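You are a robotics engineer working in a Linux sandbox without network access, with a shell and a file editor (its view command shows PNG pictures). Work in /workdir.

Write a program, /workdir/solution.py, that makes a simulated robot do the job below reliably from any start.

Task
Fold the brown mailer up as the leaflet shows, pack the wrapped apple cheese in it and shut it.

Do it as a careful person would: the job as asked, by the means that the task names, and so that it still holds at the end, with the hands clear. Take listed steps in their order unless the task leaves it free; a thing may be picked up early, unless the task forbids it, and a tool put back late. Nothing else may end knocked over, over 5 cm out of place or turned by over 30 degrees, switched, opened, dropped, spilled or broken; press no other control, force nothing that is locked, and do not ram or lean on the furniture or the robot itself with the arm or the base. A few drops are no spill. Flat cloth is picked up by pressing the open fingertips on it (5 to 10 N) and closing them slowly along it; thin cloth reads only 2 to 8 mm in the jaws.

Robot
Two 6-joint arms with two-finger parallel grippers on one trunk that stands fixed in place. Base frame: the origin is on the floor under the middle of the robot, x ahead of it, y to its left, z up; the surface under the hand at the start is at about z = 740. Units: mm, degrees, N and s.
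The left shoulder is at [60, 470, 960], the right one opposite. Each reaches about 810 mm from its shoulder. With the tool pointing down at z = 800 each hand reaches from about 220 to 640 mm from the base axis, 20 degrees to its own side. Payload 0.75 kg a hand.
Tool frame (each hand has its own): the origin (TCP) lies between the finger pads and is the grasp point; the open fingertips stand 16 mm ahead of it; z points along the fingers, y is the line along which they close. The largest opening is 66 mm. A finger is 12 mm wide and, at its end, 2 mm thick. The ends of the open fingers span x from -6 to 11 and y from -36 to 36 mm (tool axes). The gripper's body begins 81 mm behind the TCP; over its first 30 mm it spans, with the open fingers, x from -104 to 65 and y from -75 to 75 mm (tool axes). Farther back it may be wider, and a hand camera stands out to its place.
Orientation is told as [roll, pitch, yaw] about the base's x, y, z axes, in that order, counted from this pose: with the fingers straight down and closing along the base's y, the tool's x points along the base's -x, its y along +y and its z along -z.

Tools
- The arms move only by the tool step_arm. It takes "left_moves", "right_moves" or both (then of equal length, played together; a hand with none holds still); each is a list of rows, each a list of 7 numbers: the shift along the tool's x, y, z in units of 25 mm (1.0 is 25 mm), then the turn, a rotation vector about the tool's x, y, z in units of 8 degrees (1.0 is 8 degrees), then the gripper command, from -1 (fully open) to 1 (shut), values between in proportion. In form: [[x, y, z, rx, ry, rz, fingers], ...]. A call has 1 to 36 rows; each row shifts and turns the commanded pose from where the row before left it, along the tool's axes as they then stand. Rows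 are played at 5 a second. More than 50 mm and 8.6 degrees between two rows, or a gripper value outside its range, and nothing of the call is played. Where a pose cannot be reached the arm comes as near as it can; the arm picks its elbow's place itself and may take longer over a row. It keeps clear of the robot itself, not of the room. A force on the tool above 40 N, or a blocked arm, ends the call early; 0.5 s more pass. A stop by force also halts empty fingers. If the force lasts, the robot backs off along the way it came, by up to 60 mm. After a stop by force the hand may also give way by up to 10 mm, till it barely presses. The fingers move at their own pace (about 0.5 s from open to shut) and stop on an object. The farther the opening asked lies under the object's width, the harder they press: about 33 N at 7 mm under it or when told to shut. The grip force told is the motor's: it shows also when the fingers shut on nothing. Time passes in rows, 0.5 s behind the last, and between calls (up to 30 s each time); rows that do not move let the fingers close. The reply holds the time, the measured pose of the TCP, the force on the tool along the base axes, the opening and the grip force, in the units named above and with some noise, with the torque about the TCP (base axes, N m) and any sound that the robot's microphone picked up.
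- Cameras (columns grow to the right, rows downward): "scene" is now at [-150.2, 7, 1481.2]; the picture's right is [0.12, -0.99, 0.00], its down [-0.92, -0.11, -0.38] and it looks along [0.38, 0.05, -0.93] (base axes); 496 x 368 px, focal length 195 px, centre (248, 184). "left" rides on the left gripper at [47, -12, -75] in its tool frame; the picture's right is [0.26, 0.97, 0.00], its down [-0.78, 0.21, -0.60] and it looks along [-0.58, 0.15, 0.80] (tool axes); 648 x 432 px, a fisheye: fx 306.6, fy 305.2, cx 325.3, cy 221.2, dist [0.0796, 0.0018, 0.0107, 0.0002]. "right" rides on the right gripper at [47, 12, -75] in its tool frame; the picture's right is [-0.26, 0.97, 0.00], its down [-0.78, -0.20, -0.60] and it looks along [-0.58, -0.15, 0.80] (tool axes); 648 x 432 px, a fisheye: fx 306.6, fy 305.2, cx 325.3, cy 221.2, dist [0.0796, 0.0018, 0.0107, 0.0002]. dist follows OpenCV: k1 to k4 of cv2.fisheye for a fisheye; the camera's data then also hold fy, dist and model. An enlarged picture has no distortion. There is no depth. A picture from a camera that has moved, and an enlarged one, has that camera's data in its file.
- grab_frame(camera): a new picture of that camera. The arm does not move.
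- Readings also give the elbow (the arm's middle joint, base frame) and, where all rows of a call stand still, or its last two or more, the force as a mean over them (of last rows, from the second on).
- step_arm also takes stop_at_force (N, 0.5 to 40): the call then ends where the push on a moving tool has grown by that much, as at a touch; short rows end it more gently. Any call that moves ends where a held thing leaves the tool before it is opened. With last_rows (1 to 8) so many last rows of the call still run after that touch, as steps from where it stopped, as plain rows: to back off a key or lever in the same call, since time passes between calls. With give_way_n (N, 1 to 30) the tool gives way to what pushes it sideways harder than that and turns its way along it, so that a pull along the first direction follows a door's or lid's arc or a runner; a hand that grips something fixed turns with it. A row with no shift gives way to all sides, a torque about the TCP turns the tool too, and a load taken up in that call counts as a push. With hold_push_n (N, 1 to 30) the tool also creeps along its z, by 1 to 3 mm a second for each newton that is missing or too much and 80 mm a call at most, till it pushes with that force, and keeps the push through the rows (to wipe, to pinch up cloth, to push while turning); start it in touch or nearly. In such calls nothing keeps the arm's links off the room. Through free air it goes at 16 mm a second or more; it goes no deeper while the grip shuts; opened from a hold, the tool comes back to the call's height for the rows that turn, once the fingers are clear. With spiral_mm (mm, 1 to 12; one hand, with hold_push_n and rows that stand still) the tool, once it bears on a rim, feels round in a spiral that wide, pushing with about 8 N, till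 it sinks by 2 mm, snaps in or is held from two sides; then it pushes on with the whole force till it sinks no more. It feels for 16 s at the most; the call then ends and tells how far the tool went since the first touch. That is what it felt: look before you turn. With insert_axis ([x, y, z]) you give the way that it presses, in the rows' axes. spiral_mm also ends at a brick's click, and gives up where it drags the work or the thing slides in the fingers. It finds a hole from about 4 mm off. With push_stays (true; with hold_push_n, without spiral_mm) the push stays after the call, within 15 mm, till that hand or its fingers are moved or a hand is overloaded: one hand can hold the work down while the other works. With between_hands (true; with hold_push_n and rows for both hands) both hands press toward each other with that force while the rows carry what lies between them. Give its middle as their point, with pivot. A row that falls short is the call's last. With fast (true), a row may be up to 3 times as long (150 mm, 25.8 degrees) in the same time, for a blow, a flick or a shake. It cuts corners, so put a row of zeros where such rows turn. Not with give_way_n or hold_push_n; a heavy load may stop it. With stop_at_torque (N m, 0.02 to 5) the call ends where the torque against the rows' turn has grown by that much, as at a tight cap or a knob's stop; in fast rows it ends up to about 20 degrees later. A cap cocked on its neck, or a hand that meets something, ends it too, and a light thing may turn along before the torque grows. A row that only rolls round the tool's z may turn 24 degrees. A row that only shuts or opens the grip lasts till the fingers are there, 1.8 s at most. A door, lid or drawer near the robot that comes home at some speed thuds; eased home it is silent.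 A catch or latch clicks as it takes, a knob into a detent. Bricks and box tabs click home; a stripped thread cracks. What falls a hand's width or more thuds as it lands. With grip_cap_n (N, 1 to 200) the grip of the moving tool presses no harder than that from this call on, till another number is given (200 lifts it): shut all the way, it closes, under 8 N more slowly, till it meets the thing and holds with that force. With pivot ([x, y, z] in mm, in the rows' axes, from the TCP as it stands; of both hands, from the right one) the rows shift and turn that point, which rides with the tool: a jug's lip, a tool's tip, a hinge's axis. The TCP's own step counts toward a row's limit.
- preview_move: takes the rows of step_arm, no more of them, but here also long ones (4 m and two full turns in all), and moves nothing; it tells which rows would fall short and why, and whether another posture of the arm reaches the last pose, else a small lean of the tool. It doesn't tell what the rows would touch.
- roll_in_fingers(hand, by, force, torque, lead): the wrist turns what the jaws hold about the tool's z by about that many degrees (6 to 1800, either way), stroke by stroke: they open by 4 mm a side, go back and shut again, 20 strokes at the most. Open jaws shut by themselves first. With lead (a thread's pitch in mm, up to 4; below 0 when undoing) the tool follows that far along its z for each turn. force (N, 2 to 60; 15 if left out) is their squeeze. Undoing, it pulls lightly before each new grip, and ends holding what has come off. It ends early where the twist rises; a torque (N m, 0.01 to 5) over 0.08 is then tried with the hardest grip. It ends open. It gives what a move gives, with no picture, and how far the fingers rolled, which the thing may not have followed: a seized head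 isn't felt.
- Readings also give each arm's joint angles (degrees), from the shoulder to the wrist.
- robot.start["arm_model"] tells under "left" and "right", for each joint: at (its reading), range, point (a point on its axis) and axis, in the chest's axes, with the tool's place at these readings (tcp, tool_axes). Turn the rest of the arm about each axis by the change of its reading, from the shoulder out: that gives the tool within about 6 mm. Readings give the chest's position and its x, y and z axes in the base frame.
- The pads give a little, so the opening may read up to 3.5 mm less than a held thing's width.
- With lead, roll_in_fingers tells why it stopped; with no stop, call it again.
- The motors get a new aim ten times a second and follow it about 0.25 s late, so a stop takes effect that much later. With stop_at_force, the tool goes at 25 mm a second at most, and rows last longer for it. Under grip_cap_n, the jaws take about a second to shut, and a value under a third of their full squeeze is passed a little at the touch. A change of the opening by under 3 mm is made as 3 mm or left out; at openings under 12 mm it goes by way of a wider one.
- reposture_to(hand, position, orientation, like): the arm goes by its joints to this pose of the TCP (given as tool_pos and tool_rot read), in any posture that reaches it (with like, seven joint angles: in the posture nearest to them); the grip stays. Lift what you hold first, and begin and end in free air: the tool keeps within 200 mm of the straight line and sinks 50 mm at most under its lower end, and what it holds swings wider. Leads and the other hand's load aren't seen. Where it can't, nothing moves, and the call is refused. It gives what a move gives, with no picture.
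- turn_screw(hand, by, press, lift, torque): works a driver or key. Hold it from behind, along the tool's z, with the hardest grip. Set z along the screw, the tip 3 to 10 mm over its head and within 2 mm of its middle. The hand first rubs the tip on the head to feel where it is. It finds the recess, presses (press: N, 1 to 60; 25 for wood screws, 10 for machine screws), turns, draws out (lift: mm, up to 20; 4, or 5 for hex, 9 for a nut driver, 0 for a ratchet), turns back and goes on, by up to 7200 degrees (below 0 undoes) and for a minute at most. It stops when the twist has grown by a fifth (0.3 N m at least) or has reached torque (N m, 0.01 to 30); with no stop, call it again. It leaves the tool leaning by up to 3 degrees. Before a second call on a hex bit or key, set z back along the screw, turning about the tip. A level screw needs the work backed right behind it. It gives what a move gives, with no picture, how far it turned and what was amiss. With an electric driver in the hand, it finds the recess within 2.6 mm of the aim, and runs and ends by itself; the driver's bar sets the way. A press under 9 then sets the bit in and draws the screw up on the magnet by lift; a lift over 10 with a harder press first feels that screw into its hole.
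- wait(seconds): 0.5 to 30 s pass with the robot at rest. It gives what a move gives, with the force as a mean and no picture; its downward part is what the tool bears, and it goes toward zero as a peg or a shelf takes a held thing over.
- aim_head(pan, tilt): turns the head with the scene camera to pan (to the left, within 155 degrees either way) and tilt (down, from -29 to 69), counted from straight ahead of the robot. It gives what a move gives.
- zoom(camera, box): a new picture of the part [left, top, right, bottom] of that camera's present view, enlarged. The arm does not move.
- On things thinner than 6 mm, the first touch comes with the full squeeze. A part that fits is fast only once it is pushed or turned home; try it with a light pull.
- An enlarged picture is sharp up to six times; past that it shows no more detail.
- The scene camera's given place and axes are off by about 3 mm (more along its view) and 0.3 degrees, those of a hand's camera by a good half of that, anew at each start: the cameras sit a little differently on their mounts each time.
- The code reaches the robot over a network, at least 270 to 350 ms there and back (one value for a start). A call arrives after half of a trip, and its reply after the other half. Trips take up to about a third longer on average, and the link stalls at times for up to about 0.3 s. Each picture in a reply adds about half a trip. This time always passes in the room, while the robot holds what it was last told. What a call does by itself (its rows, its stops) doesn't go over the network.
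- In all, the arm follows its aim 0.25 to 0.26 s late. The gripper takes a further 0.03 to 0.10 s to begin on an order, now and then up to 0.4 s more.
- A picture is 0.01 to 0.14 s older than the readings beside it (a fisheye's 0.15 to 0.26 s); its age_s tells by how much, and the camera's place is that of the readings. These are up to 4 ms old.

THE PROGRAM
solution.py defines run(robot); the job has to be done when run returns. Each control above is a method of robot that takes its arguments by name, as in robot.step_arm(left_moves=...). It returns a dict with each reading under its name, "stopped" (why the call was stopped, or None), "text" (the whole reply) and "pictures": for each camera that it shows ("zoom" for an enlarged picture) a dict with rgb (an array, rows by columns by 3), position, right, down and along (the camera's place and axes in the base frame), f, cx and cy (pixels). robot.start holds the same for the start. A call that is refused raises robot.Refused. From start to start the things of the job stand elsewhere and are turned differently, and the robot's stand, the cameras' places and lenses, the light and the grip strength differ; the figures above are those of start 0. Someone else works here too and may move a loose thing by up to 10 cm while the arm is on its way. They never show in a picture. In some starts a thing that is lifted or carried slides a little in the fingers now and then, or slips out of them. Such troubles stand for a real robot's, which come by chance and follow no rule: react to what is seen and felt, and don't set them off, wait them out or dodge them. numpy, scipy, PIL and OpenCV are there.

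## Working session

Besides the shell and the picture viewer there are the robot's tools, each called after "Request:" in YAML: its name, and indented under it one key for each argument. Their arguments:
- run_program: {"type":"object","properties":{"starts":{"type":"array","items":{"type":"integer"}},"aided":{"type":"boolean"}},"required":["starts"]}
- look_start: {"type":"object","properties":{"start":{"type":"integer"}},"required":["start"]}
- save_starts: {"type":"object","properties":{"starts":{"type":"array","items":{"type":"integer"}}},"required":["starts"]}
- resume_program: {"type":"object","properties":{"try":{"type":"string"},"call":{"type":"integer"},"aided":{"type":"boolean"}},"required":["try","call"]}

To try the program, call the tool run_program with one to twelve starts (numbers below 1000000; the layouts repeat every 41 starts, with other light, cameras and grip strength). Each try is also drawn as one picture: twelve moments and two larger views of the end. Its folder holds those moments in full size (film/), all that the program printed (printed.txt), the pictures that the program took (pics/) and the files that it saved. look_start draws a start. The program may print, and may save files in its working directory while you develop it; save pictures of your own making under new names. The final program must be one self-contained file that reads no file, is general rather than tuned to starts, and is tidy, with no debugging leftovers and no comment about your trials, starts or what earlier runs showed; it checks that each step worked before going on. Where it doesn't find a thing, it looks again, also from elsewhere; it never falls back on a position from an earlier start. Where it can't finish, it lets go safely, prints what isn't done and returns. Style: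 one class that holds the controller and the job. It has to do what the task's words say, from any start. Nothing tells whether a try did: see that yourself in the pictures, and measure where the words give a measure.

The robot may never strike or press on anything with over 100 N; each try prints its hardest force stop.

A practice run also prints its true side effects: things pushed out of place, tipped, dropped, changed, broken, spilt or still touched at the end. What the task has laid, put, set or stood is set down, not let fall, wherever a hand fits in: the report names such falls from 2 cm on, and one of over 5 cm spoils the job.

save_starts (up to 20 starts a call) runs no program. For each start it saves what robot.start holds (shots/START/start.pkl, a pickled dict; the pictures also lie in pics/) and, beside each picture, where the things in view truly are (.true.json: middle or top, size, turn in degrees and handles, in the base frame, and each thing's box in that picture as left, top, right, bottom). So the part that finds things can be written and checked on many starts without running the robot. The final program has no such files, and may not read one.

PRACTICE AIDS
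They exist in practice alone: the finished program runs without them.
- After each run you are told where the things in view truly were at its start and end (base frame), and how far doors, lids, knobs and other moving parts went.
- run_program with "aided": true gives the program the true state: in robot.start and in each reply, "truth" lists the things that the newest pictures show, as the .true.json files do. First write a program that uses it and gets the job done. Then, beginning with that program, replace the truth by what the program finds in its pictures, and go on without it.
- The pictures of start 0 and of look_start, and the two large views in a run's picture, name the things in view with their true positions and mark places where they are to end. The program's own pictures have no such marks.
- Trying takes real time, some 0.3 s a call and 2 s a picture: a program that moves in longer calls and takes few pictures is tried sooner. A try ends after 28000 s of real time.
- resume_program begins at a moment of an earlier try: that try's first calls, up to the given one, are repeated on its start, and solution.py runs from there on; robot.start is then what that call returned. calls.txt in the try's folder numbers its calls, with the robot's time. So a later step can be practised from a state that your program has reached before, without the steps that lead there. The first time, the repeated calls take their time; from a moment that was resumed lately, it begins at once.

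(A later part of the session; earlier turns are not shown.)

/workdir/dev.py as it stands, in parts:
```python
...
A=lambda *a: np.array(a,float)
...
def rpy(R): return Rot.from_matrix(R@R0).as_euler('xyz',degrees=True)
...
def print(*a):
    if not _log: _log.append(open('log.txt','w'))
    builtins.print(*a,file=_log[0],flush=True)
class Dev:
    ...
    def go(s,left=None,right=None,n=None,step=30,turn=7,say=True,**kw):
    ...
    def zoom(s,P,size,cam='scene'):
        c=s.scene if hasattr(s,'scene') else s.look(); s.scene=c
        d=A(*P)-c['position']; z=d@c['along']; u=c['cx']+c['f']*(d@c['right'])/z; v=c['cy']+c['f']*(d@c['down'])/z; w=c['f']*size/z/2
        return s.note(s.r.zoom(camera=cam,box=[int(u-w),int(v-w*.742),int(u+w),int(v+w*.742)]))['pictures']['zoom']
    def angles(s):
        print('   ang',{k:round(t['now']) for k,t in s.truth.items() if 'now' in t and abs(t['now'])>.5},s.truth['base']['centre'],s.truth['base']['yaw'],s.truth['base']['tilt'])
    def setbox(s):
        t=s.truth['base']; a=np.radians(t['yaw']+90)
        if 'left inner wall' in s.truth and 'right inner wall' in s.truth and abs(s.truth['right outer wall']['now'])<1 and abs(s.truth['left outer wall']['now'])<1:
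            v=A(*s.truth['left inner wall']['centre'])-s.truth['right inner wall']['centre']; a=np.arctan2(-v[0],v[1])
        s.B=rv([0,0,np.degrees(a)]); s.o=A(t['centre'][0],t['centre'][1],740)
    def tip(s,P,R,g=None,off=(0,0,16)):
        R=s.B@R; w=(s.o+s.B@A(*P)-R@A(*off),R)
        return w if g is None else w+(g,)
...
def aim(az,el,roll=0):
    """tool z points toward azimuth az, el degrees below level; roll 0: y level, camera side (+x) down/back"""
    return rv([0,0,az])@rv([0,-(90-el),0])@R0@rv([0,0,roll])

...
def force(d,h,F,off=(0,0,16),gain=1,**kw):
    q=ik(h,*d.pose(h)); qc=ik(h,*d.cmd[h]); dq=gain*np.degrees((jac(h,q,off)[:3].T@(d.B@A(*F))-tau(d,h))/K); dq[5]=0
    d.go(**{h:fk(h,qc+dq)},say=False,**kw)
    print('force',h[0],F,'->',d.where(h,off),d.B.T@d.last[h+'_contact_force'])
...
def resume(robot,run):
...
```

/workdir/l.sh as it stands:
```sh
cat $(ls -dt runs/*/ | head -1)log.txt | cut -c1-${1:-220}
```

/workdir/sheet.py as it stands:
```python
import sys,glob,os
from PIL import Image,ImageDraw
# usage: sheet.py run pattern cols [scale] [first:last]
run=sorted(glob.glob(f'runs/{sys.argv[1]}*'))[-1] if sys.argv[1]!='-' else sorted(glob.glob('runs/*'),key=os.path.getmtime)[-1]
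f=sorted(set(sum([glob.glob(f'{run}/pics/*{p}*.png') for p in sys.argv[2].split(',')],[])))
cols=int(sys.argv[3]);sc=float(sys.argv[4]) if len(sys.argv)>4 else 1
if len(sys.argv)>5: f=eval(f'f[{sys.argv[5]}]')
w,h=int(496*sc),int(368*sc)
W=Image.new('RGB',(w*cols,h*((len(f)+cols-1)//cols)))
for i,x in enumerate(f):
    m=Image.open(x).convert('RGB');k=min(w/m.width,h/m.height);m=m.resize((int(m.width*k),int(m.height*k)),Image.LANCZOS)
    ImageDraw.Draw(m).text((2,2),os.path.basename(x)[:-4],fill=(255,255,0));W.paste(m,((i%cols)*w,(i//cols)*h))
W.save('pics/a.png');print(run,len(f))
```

View /workdir/pics/a.png

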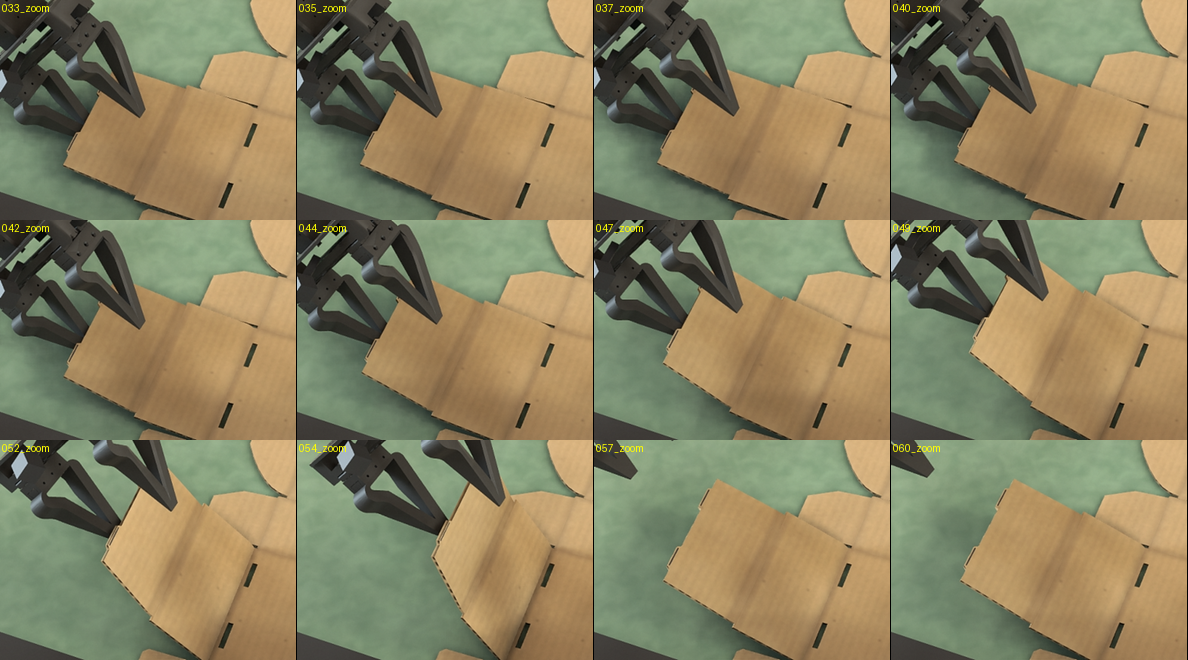

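```bash
cd /workdir; tail -n 32 runs/017*/calls.txt | head -3; grep -n . runs/017*/calls.txt | tail -7 ; cat > solution.py <<'E'
import sys; sys.path.insert(0,'/workdir')
from dev import *
def run(robot):
    d=resume(robot,'017')
    RL=aim(-90,40,-90); off=(2,34,16)
    T=lambda a,r: d.tip((0,101+r*np.cos(np.radians(a)),r*np.sin(np.radians(a))),RL,-1,off)
    RR=aim(90,45,90); d.go(right=(d.cmd['right'][0]+A(0,0,70),None),say=False)
    d.go(right=d.tip((0,-85,70),RR),say=False); d.go(right=d.tip((0,-85,18),RR))
    for f in(10,12): force(d,'right',(0,0,-f),step=3)
    cur=59
    for top,hold in((90,0),(90,8),(115,0),(135,0),(150,0),(165,0),(165,8)):
        d.go(left=[T(a,112) for a in np.linspace(cur,top,12)],say=False)
        if hold: robot.wait(seconds=hold)
        d.zoom(d.o+A(0,100,40),350); d.angles()
        cur=max(top-75,30)
        d.go(left=[T(a,112) for a in np.linspace(top,cur,10)],say=False)
        d.zoom(d.o+A(0,100,40),350); d.angles()
    robot.wait(seconds=20); d.zoom(d.o+A(0,100,40),350); d.angles()
E
```

```text
17 25.9 s step_arm
18 26.9 s step_arm
19 27.9 s step_arm
42:42 56.9 s zoom
43:43 61.5 s step_arm
44:44 61.8 s zoom
45:45 63.5 s step_arm
46:46 63.8 s zoom
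47:47 69.8 s wait
48:48 70.0 s zoom
```

Request:
resume_program:
  try: "017_start39"
  call: 44
  aided: true

```text
start 39: the program ran to its end; ended at 159 s after 38 calls; force stops 0; side effects: parcel box is still touched; picture: runs/018_start39/film.png
truly, at the start (base frame, mm): brown mailer middle [320.0, 117.0, 741.0], turned -89.0 degrees; wrapped apple cheese middle [266.0, -230.0, 756.0], turned -92.0 degrees; brown mailer inside top [324.0, 117.0, 743.0], turned -89.0 degrees; brown mailer left outer wall middle [316.0, 247.0, 741.0], turned to 0.0 degrees (shut 90.0, open 0.0); brown mailer right inner wall middle [325.0, -82.0, 741.0], turned to 0.0 degrees (shut 90.0, open 0.0); brown mailer back wall middle [413.0, 120.0, 741.0], turned to -0.0 degrees (shut 90.0, open 0.0); brown mailer right wall top middle [324.0, -47.0, 741.0], turned to 0.0 degrees (shut 90.0, open 0.0); brown mailer front wall middle [227.0, 115.0, 741.0], turned to 0.0 degrees (shut 90.0, open 0.0); brown mailer right front ear middle [231.0, -7.0, 741.0], turned to -0.0 degrees (shut 90.0, open 0.0); brown mailer right outer wall middle [323.0, -13.0, 741.0], turned to 0.0 degrees (shut 90.0, open 0.0); brown mailer left back ear middle [408.0, 242.0, 741.0], turned to 0.0 degrees (shut 90.0, open 0.0); brown mailer left wall top middle [315.0, 282.0, 741.0], turned to 0.0 degrees (shut 90.0, open 0.0); brown mailer left front ear middle [225.0, 237.0, 741.0], turned to -0.0 degrees (shut 90.0, open 0.0); brown mailer left inner wall middle [314.0, 316.0, 741.0], turned to 0.0 degrees (shut 90.0, open 0.0); brown mailer right back ear middle [414.0, -3.0, 741.0], turned to 0.0 degrees (shut 90.0, open 0.0); brown mailer lid middle [504.0, 122.0,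 741.0], turned to 0.0 degrees (shut 90.0, open 0.0)
truly, at the end (base frame, mm): brown mailer middle [314.0, 65.0, 741.0], turned -86.0 degrees; wrapped apple cheese middle [266.0, -230.0, 756.0], turned -92.0 degrees; brown mailer inside top [318.0, 65.0, 743.0], turned -86.0 degrees; brown mailer right outer wall middle [323.0, -65.0, 742.0], turned to 0.4 degrees (shut 90.0, open 0.0); brown mailer back wall middle [407.0, 71.0, 741.0], turned to -0.0 degrees (shut 90.0, open 0.0); brown mailer left inner wall middle [301.0, 252.0, 787.0], turned to 0.9 degrees (shut 90.0, open 0.0); brown mailer right back ear middle [414.0, -51.0, 742.0], turned to 0.6 degrees (shut 90.0, open 0.0); brown mailer right wall top middle [325.0, -100.0, 742.0], turned to 0.3 degrees (shut 90.0, open 0.0); brown mailer left wall top middle [303.0, 222.0, 771.0], turned to 0.8 degrees (shut 90.0, open 0.0); brown mailer front wall middle [222.0, 58.0, 742.0], turned to 0.0 degrees (shut 90.0, open 0.0); brown mailer right front ear middle [231.0, -64.0, 742.0], turned to 0.8 degrees (shut 90.0, open 0.0); brown mailer left outer wall middle [305.0, 191.0, 756.0], turned to 26.4 degrees (shut 90.0, open 0.0); brown mailer right inner wall middle [328.0, -134.0, 742.0], turned to 0.2 degrees (shut 90.0, open 0.0); brown mailer left back ear middle [397.0, 193.0, 742.0], turned to 0.0 degrees (shut 90.0, open 0.0); brown mailer left front ear middle [214.0, 180.0, 742.0], turned to 0.1 degrees (shut 90.0, open 0.0); brown mailer right lid wing middle [507.0, -33.0, 742.0], turned to 0.3 degrees (shut 90.0, open 0.0)
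truly, parts that move: brown mailer left outer wall turns from 90 (shut) to 0 (open) degrees: 0 at the start, 0 to 59.3 on the way, 26.4 at the end; brown mailer right inner wall turns from 90 (shut) to 0 (open) degrees: 0 at the start, 0 to 0.2 on the way, 0.2 at the end; brown mailer back wall turns from 90 (shut) to 0 (open) degrees: -0 at the start, -0 to -0 on the way, -0 at the end; brown mailer right wall top turns from 90 (shut) to 0 (open) degrees: 0 at the start, 0 to 0.3 on the way, 0.3 at the end; brown mailer front wall turns from 90 (shut) to 0 (open) degrees: 0 at the start, 0 to 0 on the way, 0 at the end; brown mailer right front ear turns from 90 (shut) to 0 (open) degrees: -0 at the start, -0 to 0.9 on the way, 0.8 at the end; brown mailer right outer wall turns from 90 (shut) to 0 (open) degrees: 0 at the start, 0 to 0.4 on the way, 0.4 at the end; brown mailer left back ear turns from 90 (shut) to 0 (open) degrees: 0 at the start, 0 to 0 on the way, 0 at the end
```

```bash
cd /workdir; sh l.sh 130; python3 sheet.py - zoom 5 .55 -15:
```

```text
t68 r tip [ -4.7 -90.6   9.6] err -4 -6 -8 F -3 -4 4 w0
force r (0, 0, -10) -> [ -9.2 -93.4  -1.1] [1.1 0.8 4.8]
force r (0, 0, -12) -> [ -9.2 -93.6  -1.4] [-1.5 -2.9 13. ]
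   ang {'left inner wall': 1, 'left wall top': 1, 'right back ear': 1, 'right front ear': 1, 'left outer wall': 26} [314.0, 64.0, 
   ang {'left inner wall': 1, 'left wall top': 1, 'right back ear': 1, 'right front ear': 1, 'left outer wall': 26} [314.0, 64.0, 
   ang {'left inner wall': 1, 'left wall top': 1, 'right back ear': 1, 'right front ear': 1, 'left outer wall': 26} [314.0, 64.0, 
   ang {'left inner wall': 1, 'left wall top': 1, 'right back ear': 1, 'right front ear': 1, 'left outer wall': 26} [314.0, 64.0, 
   ang {'left inner wall': 1, 'left wall top': 1, 'right back ear': 1, 'right front ear': 1, 'left outer wall': 26} [314.0, 64.0, 
   ang {'left inner wall': 1, 'left wall top': 1, 'right back ear': 1, 'right front ear': 1, 'left outer wall': 26} [314.0, 65.0, 
   ang {'left inner wall': 1, 'left wall top': 1, 'right back ear': 1, 'right front ear': 1, 'left outer wall': 26} [314.0, 65.0, 
   ang {'left inner wall': 1, 'left wall top': 1, 'right back ear': 1, 'right front ear': 1, 'left outer wall': 26} [314.0, 65.0, 
   ang {'left inner wall': 1, 'left wall top': 1, 'right back ear': 1, 'right front ear': 1, 'left outer wall': 26} [314.0, 65.0, 
   ang {'left inner wall': 1, 'left wall top': 1, 'right back ear': 1, 'right front ear': 1, 'left outer wall': 26} [314.0, 65.0, 
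   ang {'left inner wall': 1, 'left wall top': 1, 'right back ear': 1, 'right front ear': 1, 'left outer wall': 26} [314.0, 65.0, 
   ang {'left inner wall': 1, 'left wall top': 1, 'right back ear': 1, 'right front ear': 1, 'left outer wall': 26} [314.0, 65.0, 
   ang {'left inner wall': 1, 'left wall top': 1, 'right back ear': 1, 'right front ear': 1, 'left outer wall': 26} [314.0, 65.0, 
   ang {'left inner wall': 1, 'left wall top': 1, 'right back ear': 1, 'right front ear': 1, 'left outer wall': 26} [314.0, 65.0, 
   ang {'left inner wall': 1, 'left wall top': 1, 'right back ear': 1, 'right front ear': 1, 'left outer wall': 26} [314.0, 65.0, 
runs/018_start39 15
```

View /workdir/pics/a.png

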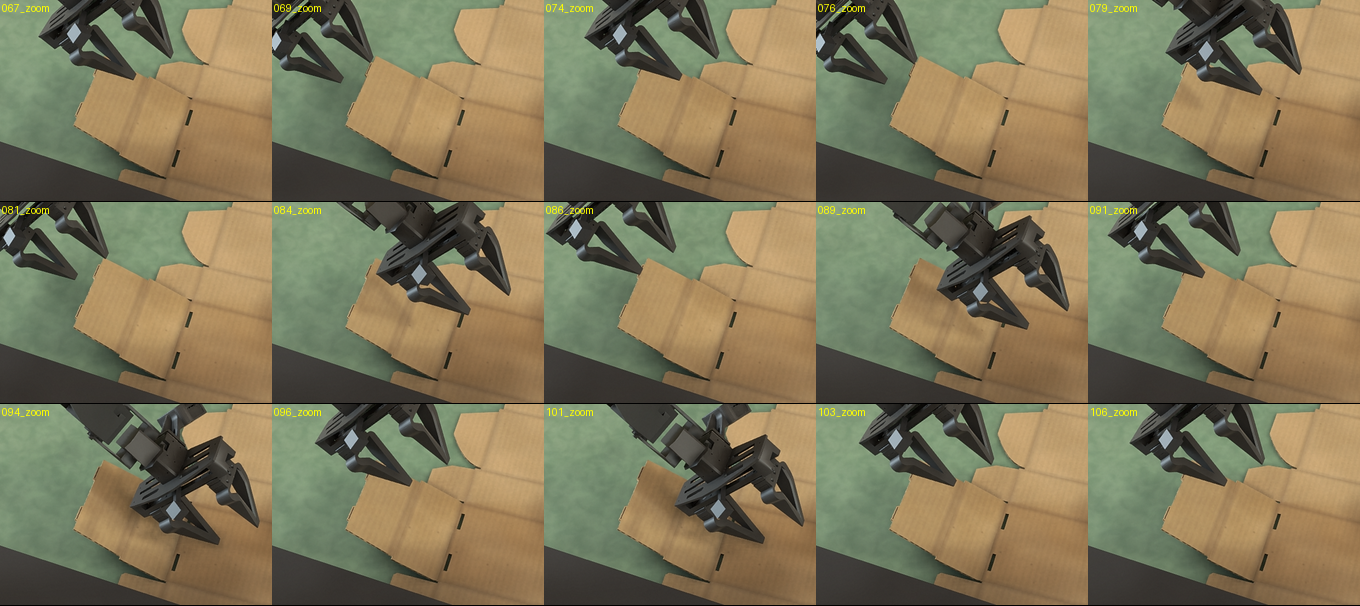

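```bash
cd /workdir; python3 - <<'E'
s=open('solution.py').read()
s=s.replace("    cur=59\n","    cur=15; d.setbox(); d.go(left=[T(45,190),T(15,170),T(12,112)],say=False)\n").replace("((90,0),(90,8),(115,0),(135,0),(150,0),(165,0),(165,8))","((90,0),(90,5),(115,0),(135,0),(150,0),(165,0),(165,5))").replace("12)],say","8)],say").replace("10)],say","6)],say").replace("seconds=20","seconds=8")
open('solution.py','w').write(s)
E
```

```text
(no output)
```

Request:
resume_program:
  try: "017_start39"
  call: 46
  aided: true

```text
start 39: the program ran to its end; ended at 137 s after 39 calls; force stops 1, the hardest at 40 N; side effects: parcel box is still touched; picture: runs/019_start39/film.png
truly, at the start (base frame, mm): brown mailer middle [320.0, 117.0, 741.0], turned -89.0 degrees; wrapped apple cheese middle [266.0, -230.0, 756.0], turned -92.0 degrees; brown mailer inside top [324.0, 117.0, 743.0], turned -89.0 degrees; brown mailer left outer wall middle [316.0, 247.0, 741.0], turned to 0.0 degrees (shut 90.0, open 0.0); brown mailer right inner wall middle [325.0, -82.0, 741.0], turned to 0.0 degrees (shut 90.0, open 0.0); brown mailer back wall middle [413.0, 120.0, 741.0], turned to -0.0 degrees (shut 90.0, open 0.0); brown mailer right wall top middle [324.0, -47.0, 741.0], turned to 0.0 degrees (shut 90.0, open 0.0); brown mailer front wall middle [227.0, 115.0, 741.0], turned to 0.0 degrees (shut 90.0, open 0.0); brown mailer right front ear middle [231.0, -7.0, 741.0], turned to -0.0 degrees (shut 90.0, open 0.0); brown mailer right outer wall middle [323.0, -13.0, 741.0], turned to 0.0 degrees (shut 90.0, open 0.0); brown mailer left back ear middle [408.0, 242.0, 741.0], turned to 0.0 degrees (shut 90.0, open 0.0); brown mailer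 left wall top middle [315.0, 282.0, 741.0], turned to 0.0 degrees (shut 90.0, open 0.0); brown mailer left front ear middle [225.0, 237.0, 741.0], turned to -0.0 degrees (shut 90.0, open 0.0); brown mailer left inner wall middle [314.0, 316.0, 741.0], turned to 0.0 degrees (shut 90.0, open 0.0); brown mailer right back ear middle [414.0, -3.0, 741.0], turned to 0.0 degrees (shut 90.0, open 0.0); brown mailer lid middle [504.0, 122.0, 741.0], turned to 0.0 degrees (shut 90.0, open 0.0)
truly, at the end (base frame, mm): brown mailer middle [320.0, 52.0, 741.0], turned -84.0 degrees; wrapped apple cheese middle [266.0, -230.0, 756.0], turned -92.0 degrees; brown mailer inside top [324.0, 52.0, 743.0], turned -84.0 degrees; brown mailer right outer wall middle [333.0, -77.0, 742.0], turned to 0.1 degrees (shut 90.0, open 0.0); brown mailer left inner wall middle [301.0, 232.0, 799.0], turned to 1.1 degrees (shut 90.0, open 0.0); brown mailer back wall middle [412.0, 62.0, 741.0], turned to -0.0 degrees (shut 90.0, open 0.0); brown mailer front wall middle [227.0, 43.0, 742.0], turned to 0.0 degrees (shut 90.0, open 0.0); brown mailer left wall top middle [304.0, 205.0, 779.0], turned to 1.0 degrees (shut 90.0, open 0.0); brown mailer right back ear middle [423.0, -60.0, 742.0], turned to 0.5 degrees (shut 90.0, open 0.0); brown mailer right wall top middle [336.0, -112.0, 742.0], turned to 0.0 degrees (shut 90.0, open 0.0); brown mailer right front ear middle [241.0, -79.0, 742.0], turned to 0.5 degrees (shut 90.0, open 0.0); brown mailer left outer wall middle [307.0, 176.0, 759.0], turned to 33.8 degrees (shut 90.0, open 0.0); brown mailer right inner wall middle [340.0, -146.0, 742.0], turned to 0.0 degrees (shut 90.0, open 0.0); brown mailer left back ear middle [398.0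, 183.0, 742.0], turned to 0.0 degrees (shut 90.0, open 0.0); brown mailer left front ear middle [216.0, 164.0, 742.0], turned to 0.0 degrees (shut 90.0, open 0.0); brown mailer lid middle [503.0, 71.0, 741.0], turned to 0.0 degrees (shut 90.0, open 0.0)
truly, parts that move: brown mailer left outer wall turns from 90 (shut) to 0 (open) degrees: 0 at the start, 0 to 72 on the way, 33.8 at the end; brown mailer right inner wall turns from 90 (shut) to 0 (open) degrees: 0 at the start, 0 to 0 on the way, 0 at the end; brown mailer back wall turns from 90 (shut) to 0 (open) degrees: -0 at the start, -0 to -0 on the way, -0 at the end; brown mailer right wall top turns from 90 (shut) to 0 (open) degrees: 0 at the start, 0 to 0 on the way, 0 at the end; brown mailer front wall turns from 90 (shut) to 0 (open) degrees: 0 at the start, 0 to 0 on the way, 0 at the end; brown mailer right front ear turns from 90 (shut) to 0 (open) degrees: -0 at the start, -0 to 0.5 on the way, 0.5 at the end; brown mailer right outer wall turns from 90 (shut) to 0 (open) degrees: 0 at the start, 0 to 0.6 on the way, 0.1 at the end; brown mailer left back ear turns from 90 (shut) to 0 (open) degrees: 0 at the start, 0 to 0 on the way, 0 at the end
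```

```bash
cd /workdir; sh l.sh 150; python3 sheet.py - zoom 5 .5 -15:
```

```text
t70 r tip [ -4.5 -89.7   9.8] err -4 -5 -8 F -1 -3 3 w0
force r (0, 0, -10) -> [ -6.6 -93.9  -1.2] [-2.8 -1.   5. ]
force r (0, 0, -12) -> [ -6.6 -94.3  -1.3] [ 1.8 -0.4 11.9]
   ! ['stopped in row 11 (left hand): the force on the tool passed its limit at 40 N (the readings are from after the stop); the commanded pose is now
   ang {'left inner wall': 4, 'left wall top': 5, 'left outer wall': 72} [315.0, 79.0, 742.0] -86.0 0
   ang {'right outer wall': 1, 'left inner wall': 1, 'left wall top': 1, 'left outer wall': 34} [315.0, 79.0, 742.0] -86.0 0
   ang {'left inner wall': 3, 'left wall top': 3, 'left outer wall': 61} [320.0, 52.0, 742.0] -84.0 0
   ang {'left inner wall': 1, 'left wall top': 1, 'left outer wall': 34} [320.0, 52.0, 741.0] -84.0 0
   ang {'left inner wall': 1, 'left wall top': 1, 'left outer wall': 34} [320.0, 52.0, 742.0] -84.0 0
   ang {'left inner wall': 1, 'left wall top': 1, 'left outer wall': 34} [320.0, 52.0, 741.0] -84.0 0
   ang {'left inner wall': 1, 'left wall top': 1, 'left outer wall': 34} [320.0, 52.0, 741.0] -84.0 0
   ang {'left inner wall': 1, 'left wall top': 1, 'left outer wall': 34} [320.0, 52.0, 741.0] -84.0 0
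   ang {'left inner wall': 1, 'left wall top': 1, 'left outer wall': 34} [320.0, 52.0, 741.0] -84.0 0
   ang {'left inner wall': 1, 'left wall top': 1, 'left outer wall': 34} [320.0, 52.0, 741.0] -84.0 0
   ang {'left inner wall': 1, 'left wall top': 1, 'left outer wall': 34} [320.0, 52.0, 741.0] -84.0 0
   ang {'left inner wall': 1, 'left wall top': 1, 'left outer wall': 34} [320.0, 52.0, 741.0] -84.0 0
   ang {'left inner wall': 1, 'left wall top': 1, 'left outer wall': 34} [320.0, 52.0, 741.0] -84.0 0
   ang {'left inner wall': 1, 'left wall top': 1, 'left outer wall': 34} [320.0, 52.0, 741.0] -84.0 0
   ang {'left inner wall': 1, 'left wall top': 1, 'left outer wall': 34} [320.0, 52.0, 741.0] -84.0 0
runs/019_start39 15
```

View /workdir/pics/a.png

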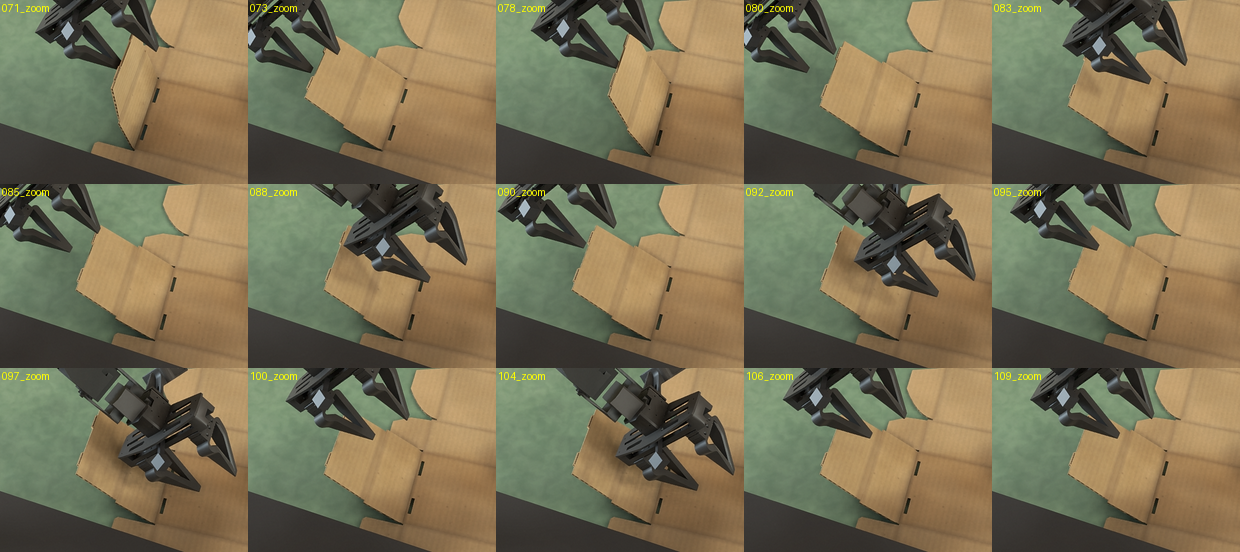

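```bash
cd /workdir; python3 - <<'E'
from dev import *
import builtins;print=builtins.print
rec=pickle.load(open('runs/019_start39/rec.pkl','rb'))
for r,c in rec:
    if 64<r['time_s']<90:
        b=[t for t in r['truth'] if t['name']=='brown mailer']
        print(r['time_s'],r['left_tool_pos'],r['left_contact_force'],r['right_tool_pos'],r['right_contact_force'],b and b[0]['centre'],r['stopped'])
E
ls runs/019*/film
```

```text
65.4 [300.8, 354.7, 911.6] [0.3, -1.5, -3.5] [300.9, 41.0, 776.5] [4.3, 6.3, -5.4] [310.0, 105.0, 742.0] None
68.8 [301.4, 354.9, 912.0] [0.2, -1.3, -3.9] [317.8, 17.7, 802.4] [4.1, 6.2, -5.3] [310.0, 105.0, 742.0] None
70.0 [301.6, 355.0, 912.1] [0.4, -0.8, -3.0] [318.2, 16.1, 761.3] [-1.2, -3.1, 3.3] [310.0, 105.0, 742.0] None
72.2 [301.8, 355.1, 912.3] [1.3, -1.0, -3.9] [316.3, 12.0, 750.5] [-2.8, -1.1, 5.0] [310.0, 105.0, 741.0] None
74.4 [302.0, 355.1, 912.6] [2.0, -0.6, -3.0] [316.3, 11.6, 750.4] [1.8, -0.3, 11.9] [310.0, 105.0, 741.0] None
77.9 [310.9, 241.0, 772.7] [-0.9, 1.9, 2.3] [318.9, 8.1, 750.6] [0.3, -0.4, 2.8] [313.0, 99.0, 741.0] stopped in row 11 (left hand): the force on the tool passed its limit at 40 N (the readings are from after the stop); the commanded pose is now the measured one
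80.7 [305.2, 199.3, 886.3] [-3.9, 3.4, 1.9] [319.4, 8.1, 751.1] [0.5, 0.9, 0.8] [315.0, 79.0, 742.0] None
83.6 [305.4, 291.9, 834.3] [1.0, -1.1, 3.9] [319.3, 8.0, 751.0] [1.0, 0.1, 0.5] [315.0, 79.0, 742.0] None
86.4 [306.2, 200.9, 887.7] [-4.7, 2.8, 2.4] [319.3, 7.9, 750.9] [-0.3, 0.0, 1.3] [319.0, 52.0, 742.0] None
00_61s.png
01_69s.png
02_74s.png
03_81s.png
04_86s.png
05_92s.png
06_97s.png
07_103s.png
08_108s.png
09_124s.png
10_136s.png
11_137s.png
```

```bash
cd /workdir; python3 - <<'E'
from dev import *
import builtins;print=builtins.print
rec=pickle.load(open('runs/019_start39/rec.pkl','rb'))
for r,c in rec:
    if 55<r['time_s']<84: print(r['time_s'],r['left_tool_pos'],r['left_tool_rot'],c['left'][0],rpy(c['left'][1]),r['left_joint angles'])
E
sed -n 5,14p solution.py
```

```text
56.6 [299.9, 286.8, 860.5] [-51.7, 2.7, -3.2] [304.5 283.6 867.7] [-52.2   1.3  -3.6] [6.1, 9.7, 0.0, 141.0, 69.4, 57.0, -50.9]
61.5 [300.2, 260.5, 879.2] [-51.6, 2.9, -3.6] [305.3 256.5 888.5] [-52.2   1.3  -3.6] [11.9, 6.5, 0.0, 139.3, 70.1, 56.0, -43.9]
63.5 [301.3, 354.1, 911.5] [-52.3, 3.2, -3.4] [305.3 356.5 918.5] [-52.2   1.3  -3.6] [-9.1, 0.7, 0.0, 138.1, 54.0, 71.0, -43.8]
65.4 [300.8, 354.7, 911.6] [-52.2, 3.1, -3.6] [305.3 356.5 918.5] [-52.2   1.3  -3.6] [-9.2, 0.7, 0.0, 138.0, 53.7, 71.3, -43.8]
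68.8 [301.4, 354.9, 912.0] [-52.2, 3.0, -3.6] [305.3 356.5 918.5] [-52.2   1.3  -3.6] [-9.2, 0.6, 0.0, 138.0, 53.7, 71.3, -43.8]
70.0 [301.6, 355.0, 912.1] [-52.2, 3.0, -3.6] [305.3 356.5 918.5] [-52.2   1.3  -3.6] [-9.2, 0.6, 0.0, 137.9, 53.7, 71.3, -43.8]
72.2 [301.8, 355.1, 912.3] [-52.2, 2.9, -3.6] [305.3 356.5 918.5] [-52.2   1.3  -3.6] [-9.3, 0.6, 0.0, 137.9, 53.7, 71.3, -43.8]
74.4 [302.0, 355.1, 912.6] [-52.2, 2.8, -3.6] [305.3 356.5 918.5] [-52.2   1.3  -3.6] [-9.3, 0.6, 0.0, 137.9, 53.7, 71.3, -43.9]
77.9 [310.9, 241.0, 772.7] [-48.0, 0.9, 4.2] [310.9 241.  772.7] [-48.    0.9   4.2] [18.5, 27.3, 0.0, 140.2, 100.2, 44.5, -72.1]
80.7 [305.2, 199.3, 886.3] [-49.7, -0.3, 1.9] [308.8 196.4 888.3] [-50.   0.   2.] [26.3, 4.9, 0.0, 137.7, 81.3, 42.8, -38.7]
83.6 [305.4, 291.9, 834.3] [-50.2, -0.6, 1.8] [305.4 293.4 832.3] [-50.   0.   2.] [5.9, 12.9, 0.0, 144.4, 79.1, 50.8, -61.3]
    RL=aim(-90,40,-90); off=(2,34,16)
    T=lambda a,r: d.tip((0,101+r*np.cos(np.radians(a)),r*np.sin(np.radians(a))),RL,-1,off)
    RR=aim(90,45,90); d.go(right=(d.cmd['right'][0]+A(0,0,70),None),say=False)
    d.go(right=d.tip((0,-85,70),RR),say=False); d.go(right=d.tip((0,-85,18),RR))
    for f in(10,12): force(d,'right',(0,0,-f),step=3)
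    cur=15; d.setbox(); d.go(left=[T(45,190),T(15,170),T(12,18)],say=False)
    for top,hold in((90,0),(90,5),(115,0),(135,0),(150,0),(165,0),(165,5)):
        d.go(left=[T(a,112) for a in np.linspace(cur,top,8)],say=False)
        if hold: robot.wait(seconds=hold)
        d.zoom(d.o+A(0,100,40),350); d.angles()
```

```bash
cd /workdir && ls && cat dev.py && cat solution.py
```

```text
__pycache__
dev.py
fitk.py
geo.py
l.sh
pics
runs
sheet.py
shots
solution.py
start0
survey.py
import numpy as np, json, pickle
from scipy.spatial.transform import Rotation as Rot
np.set_printoptions(precision=1,suppress=True,linewidth=170)
R0=np.diag([-1.,1,-1])
A=lambda *a: np.array(a,float)
def rotm(rpy): return Rot.from_euler('xyz',rpy,degrees=True).as_matrix()@R0
def rpy(R): return Rot.from_matrix(R@R0).as_euler('xyz',degrees=True)
def rv(v): return Rot.from_rotvec(v,degrees=True).as_matrix()
def unit(v): v=np.array(v,float); return v/np.linalg.norm(v)
def frame(z,x=None,y=None):
    z=unit(z)
    if y is not None: x=np.cross(y,z)
    x=np.array(x,float); x=unit(x-z*(x@z)); return np.column_stack([x,np.cross(z,x),z])
import builtins
_log=[]
def print(*a):
    if not _log: _log.append(open('log.txt','w'))
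    builtins.print(*a,file=_log[0],flush=True)
class Dev:
    def __init__(s,robot):
        s.r=robot; s.last=robot.start; s.truth={}; s.note(robot.start)
        s.cmd={h:s.pose(h) for h in('left','right')}; s.g={h:1-s.last[h+'_width']/33 for h in s.cmd}
        s.g={h:float(np.clip(v,-1,1)) for h,v in s.g.items()}
    def note(s,r):
        if 'left_tool_pos' in r: s.last=r
        for t in r.get('truth',[]) or []: s.truth[t['name'].replace('brown mailer','').strip() or 'base']=t
        return r
    def pose(s,h): return A(*s.last[h+'_tool_pos']),rotm(s.last[h+'_tool_rot'])
    def rows(s,h,way,n=None,step=30,turn=7):
        p0,Ra=s.cmd[h]; out=[]; poses=[]
        for w in way:
            p1,Rb=w[0],w[1]; g=w[2] if len(w)>2 else s.g[h]
            if p1 is None: p1=p0
            if Rb is None: Rb=Ra
            p1=A(*p1)
            v=Rot.from_matrix(Ra.T@Rb).as_rotvec(degrees=True)
            k=n or int(max(np.linalg.norm(p1-p0)/step,np.linalg.norm(v)/turn))+1
            R=Ra
            for i in range(k):
                out.append([float(x) for x in list(R.T@(p1-p0)/k/25)+list(v/k/8)+[g]]); R=R@rv(v/k); poses.append((p0+(p1-p0)*(i+1)/k,R))
            p0,Ra=p1,Rb; s.g[h]=g
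        return out,poses
    def go(s,left=None,right=None,n=None,step=30,turn=7,say=True,**kw):
        rows={h:s.rows(h,w if isinstance(w,list) else [w],n,step,turn) for h,w in(('left',left),('right',right)) if w is not None}
        N=max(len(v[0]) for v in rows.values())
        for i in range(0,N,36):
            a={}
            for h,(rr,pp) in rows.items():
                rr=rr+[[0,0,0,0,0,0,s.g[h]]]*(N-len(rr)); a[h+'_moves']=rr[i:i+36]
            r=s.note(s.r.step_arm(**a,**kw))
            if r['stopped']: break
        for h,(rr,pp) in rows.items(): s.cmd[h]=s.pose(h) if r['stopped'] else pp[-1]
        s.rec=getattr(s,'rec',[]); s.rec.append(({k:v for k,v in r.items() if k!='pictures'},dict(s.cmd))); pickle.dump(s.rec,open('rec.pkl','wb'))
        if say:
            for h in rows: s.say(h)
        extra=[l for l in r['text'].split('\n') if not l.startswith(('left_','right_','time_s','chest','head pan','truth')) and 'joints allow' not in l and 'stops so far' not in l]
        if r['stopped'] or extra: print('   !',[e[:150] for e in extra])
        return r
    def say(s,h):
        p,R=s.pose(h); c,Rc=s.cmd[h]
        f=lambda v:' '.join(f'{x:.0f}' for x in v)
        if hasattr(s,'B'): print(f"t{s.last['time_s']:.0f} {h[0]} tip {s.where(h)} err {f(p-c)} F {f(s.last[h+'_contact_force'])} w{s.last[h+'_width']:.0f}")
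        else: print(h,p)
    def look(s,cam='scene'): return s.note(s.r.grab_frame(camera=cam))['pictures'][cam]
    def zoom(s,P,size,cam='scene'):
        c=s.scene if hasattr(s,'scene') else s.look(); s.scene=c
        d=A(*P)-c['position']; z=d@c['along']; u=c['cx']+c['f']*(d@c['right'])/z; v=c['cy']+c['f']*(d@c['down'])/z; w=c['f']*size/z/2
        return s.note(s.r.zoom(camera=cam,box=[int(u-w),int(v-w*.742),int(u+w),int(v+w*.742)]))['pictures']['zoom']
    def angles(s):
        print('   ang',{k:round(t['now']) for k,t in s.truth.items() if 'now' in t and abs(t['now'])>.5},s.truth['base']['centre'],s.truth['base']['yaw'],s.truth['base']['tilt'])
    def setbox(s):
        t=s.truth['base']; a=np.radians(t['yaw']+90)
        if 'left inner wall' in s.truth and 'right inner wall' in s.truth and abs(s.truth['right outer wall']['now'])<1 and abs(s.truth['left outer wall']['now'])<1:
            v=A(*s.truth['left inner wall']['centre'])-s.truth['right inner wall']['centre']; a=np.arctan2(-v[0],v[1])
        s.B=rv([0,0,np.degrees(a)]); s.o=A(t['centre'][0],t['centre'][1],740)
    def tip(s,P,R,g=None,off=(0,0,16)):
        R=s.B@R; w=(s.o+s.B@A(*P)-R@A(*off),R)
        return w if g is None else w+(g,)
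    def where(s,h,off=(0,0,16)):
        p,R=s.pose(h); return s.B.T@(p+R@A(*off)-s.o)
def aim(az,el,roll=0):
    """tool z points toward azimuth az, el degrees below level; roll 0: y level, camera side (+x) down/back"""
    return rv([0,0,az])@rv([0,-(90-el),0])@R0@rv([0,0,roll])

def touch(d,h,depth=25,force=4,back=0):
    p,R=d.cmd[h]; d.go(**{h:(p-A(0,0,depth),R)},step=2,stop_at_force=force)
    return d.pose(h)[0]
LO=A(-175,-104,2,-175,-105,-175); HI=A(175,70,178,175,126,175)
MIR=np.diag([1.,-1,1])
def ry(a): c,s=np.cos(a),np.sin(a); return np.array([[c,0,s],[0,1,0],[-s,0,c]])
def rz(a): c,s=np.cos(a),np.sin(a); return np.array([[c,-s,0],[s,c,0],[0,0,1]])
def rx(a): c,s=np.cos(a),np.sin(a); return np.array([[1,0,0],[0,c,-s],[0,s,c]])
TF=np.array([[0,0,1.],[0,1,0],[-1,0,0]])
def fk(h,q,pts=False):
    q=np.radians(q); S=A(60,-470,960)
    R=rz(q[0])@ry(q[1]); E=S+R@A(60,0,300); R=R@ry(q[2]-np.pi/2); W=E+R@A(300,0,0)
    R=R@rx(q[3])@ry(q[4])@rx(q[5]); p=W+R@A(199.8,0,0); R=R@TF
    if h=='left': p,R,E,W,S=MIR@p,MIR@R@MIR,MIR@E,MIR@W,MIR@S
    return (p,R,S,E,W) if pts else (p,R)
def ik(h,p,R):
    if h=='left': p,R=MIR@p,MIR@R@MIR
    w=p-R[:,2]*199.8-A(60,-470,960); q1=np.arctan2(w[1],w[0]); r=np.hypot(w[0],w[1]); D=np.hypot(r,w[2]); L=np.hypot(60,300)
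    c=(D*D-L*L-9e4)/(600*L)
    if abs(c)>1: return None
    b=np.arccos(c); o=np.arctan2(60,300)
    q2=np.arctan2(r,w[2])-np.arctan2(300*np.sin(b),L+300*c)-o; q3=b+o
    M=(rz(q1)@ry(q2+q3-np.pi/2)).T@R@TF.T
    q5=np.arccos(np.clip(M[0,0],-1,1)); q4=np.arctan2(M[1,0],-M[2,0]); q6=np.arctan2(M[0,1],M[0,2])
    return np.degrees([q1,q2,q3,q4,q5,q6])
def joints(r,h): return np.delete(r[h+'_joint angles'],2)
def jac(h,q,off=(0,0,0)):
    p,R=fk(h,q); P=p+R@A(*off); J=np.zeros((6,6))
    for i in range(6):
        dq=np.array(q,float); dq[i]+=1e-3; p2,R2=fk(h,dq)
        J[:3,i]=(p2+R2@A(*off)-P)/np.radians(1e-3)/1000; J[3:,i]=Rot.from_matrix(R2@R.T).as_rotvec()/np.radians(1e-3)
    return J
K=A(65,230,230,60,90,15)
def loaded(h,p,R,F,off=(0,0,16)):
    q=ik(h,p,R); return fk(h,q+np.degrees(jac(h,q,off)[:3].T@A(*F)/K))
def push(d,h,F,off=(0,0,16),R=None,shift=(0,0,0),**kw):
    p,Rm=d.pose(h)
    if R is None: R=Rm
    p=p+Rm@A(*off)-R@A(*off)+d.B@A(*shift)
    d.go(**{h:loaded(h,p,R,d.B@A(*F),off)},say=False,**kw)
    print('push',h[0],F,'->',d.where(h,off),d.B.T@d.last[h+'_contact_force'])
def tau(d,h):
    q=ik(h,*d.pose(h)); return -jac(h,q).T@np.r_[d.last[h+'_contact_force'],d.last[h+'_wrist_torque']]
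def force(d,h,F,off=(0,0,16),gain=1,**kw):
    q=ik(h,*d.pose(h)); qc=ik(h,*d.cmd[h]); dq=gain*np.degrees((jac(h,q,off)[:3].T@(d.B@A(*F))-tau(d,h))/K); dq[5]=0
    d.go(**{h:fk(h,qc+dq)},say=False,**kw)
    print('force',h[0],F,'->',d.where(h,off),d.B.T@d.last[h+'_contact_force'])
def down(d,h,off=(0,0,16),f=9):
    for i in range(15):
        p,R=d.cmd[h]; q=ik(h,p,R); z=d.where(h,off)[2]
        d.go(**{h:(p-A(0,0,3),R)},say=False,n=1)
        if d.last[h+'_contact_force'][2]>f: break
    print('down',h[0],d.where(h,off),d.last[h+'_contact_force'])
def home(d):
    for h in('left','right'):
        p=d.pose(h)[0]; d.note(d.r.reposture_to(hand=h,position=list(p),orientation=[0,0,0])); d.cmd[h]=(p,rotm([0,0,0])); print(d.pose(h)[0]-p,d.last[h+'_tool_rot'],d.last[h+'_contact_force'],d.last['time_s'])
def resume(robot,run):
    import glob
    d=Dev(robot); rec=pickle.load(open(glob.glob(f'/workdir/runs/{run}*/rec.pkl')[0],'rb'))
    d.rec=[x for x in rec if x[0]['time_s']<=robot.start['time_s']+.05]; d.cmd=dict(d.rec[-1][1])
    for x in d.rec:
        for t in x[0].get('truth',[]): d.truth[t['name'].replace('brown mailer','').strip() or 'base']=t
    for h in d.g: d.g[h]=1 if d.last[h+'_width']<5 else -1 if d.last[h+'_width']>63 else d.g[h]
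    d.setbox(); return d
import sys; sys.path.insert(0,'/workdir')
from dev import *
def run(robot):
    d=resume(robot,'017')
    RL=aim(-90,40,-90); off=(2,34,16)
    T=lambda a,r: d.tip((0,101+r*np.cos(np.radians(a)),r*np.sin(np.radians(a))),RL,-1,off)
    RR=aim(90,45,90); d.go(right=(d.cmd['right'][0]+A(0,0,70),None),say=False)
    d.go(right=d.tip((0,-85,70),RR),say=False); d.go(right=d.tip((0,-85,18),RR))
    for f in(10,12): force(d,'right',(0,0,-f),step=3)
    cur=15; d.setbox(); d.go(left=[T(45,190),T(15,170),T(12,18)],say=False)
    for top,hold in((90,0),(90,5),(115,0),(135,0),(150,0),(165,0),(165,5)):
        d.go(left=[T(a,112) for a in np.linspace(cur,top,8)],say=False)
        if hold: robot.wait(seconds=hold)
        d.zoom(d.o+A(0,100,40),350); d.angles()
        cur=max(top-75,30)
        d.go(left=[T(a,112) for a in np.linspace(top,cur,6)],say=False)
        d.zoom(d.o+A(0,100,40),350); d.angles()
    robot.wait(seconds=8); d.zoom(d.o+A(0,100,40),350); d.angles()
```

View /workdir/start0/pics/000_scene.png

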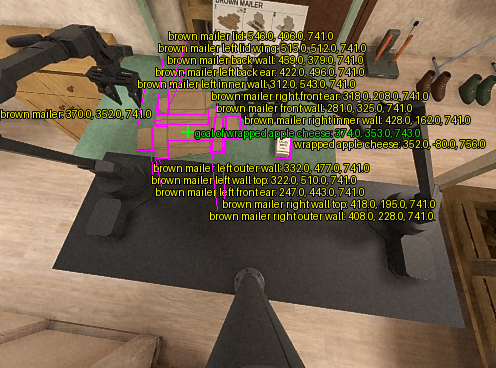

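```bash
cd /workdir && sed -i 's/T(15,170),T(12,18)/T(15,170),T(12,112)/' solution.py && grep -n "T(45" solution.py && cat l.sh sheet.py
```

```text
10:    cur=15; d.setbox(); d.go(left=[T(45,190),T(15,170),T(12,112)],say=False)
cat $(ls -dt runs/*/ | head -1)log.txt | cut -c1-${1:-220}
import sys,glob,os
from PIL import Image,ImageDraw
# usage: sheet.py run pattern cols [scale] [first:last]
run=sorted(glob.glob(f'runs/{sys.argv[1]}*'))[-1] if sys.argv[1]!='-' else sorted(glob.glob('runs/*'),key=os.path.getmtime)[-1]
f=sorted(set(sum([glob.glob(f'{run}/pics/*{p}*.png') for p in sys.argv[2].split(',')],[])))
cols=int(sys.argv[3]);sc=float(sys.argv[4]) if len(sys.argv)>4 else 1
if len(sys.argv)>5: f=eval(f'f[{sys.argv[5]}]')
w,h=int(496*sc),int(368*sc)
W=Image.new('RGB',(w*cols,h*((len(f)+cols-1)//cols)))
for i,x in enumerate(f):
    m=Image.open(x).convert('RGB');k=min(w/m.width,h/m.height);m=m.resize((int(m.width*k),int(m.height*k)),Image.LANCZOS)
    ImageDraw.Draw(m).text((2,2),os.path.basename(x)[:-4],fill=(255,255,0));W.paste(m,((i%cols)*w,(i//cols)*h))
W.save('pics/a.png');print(run,len(f))
```

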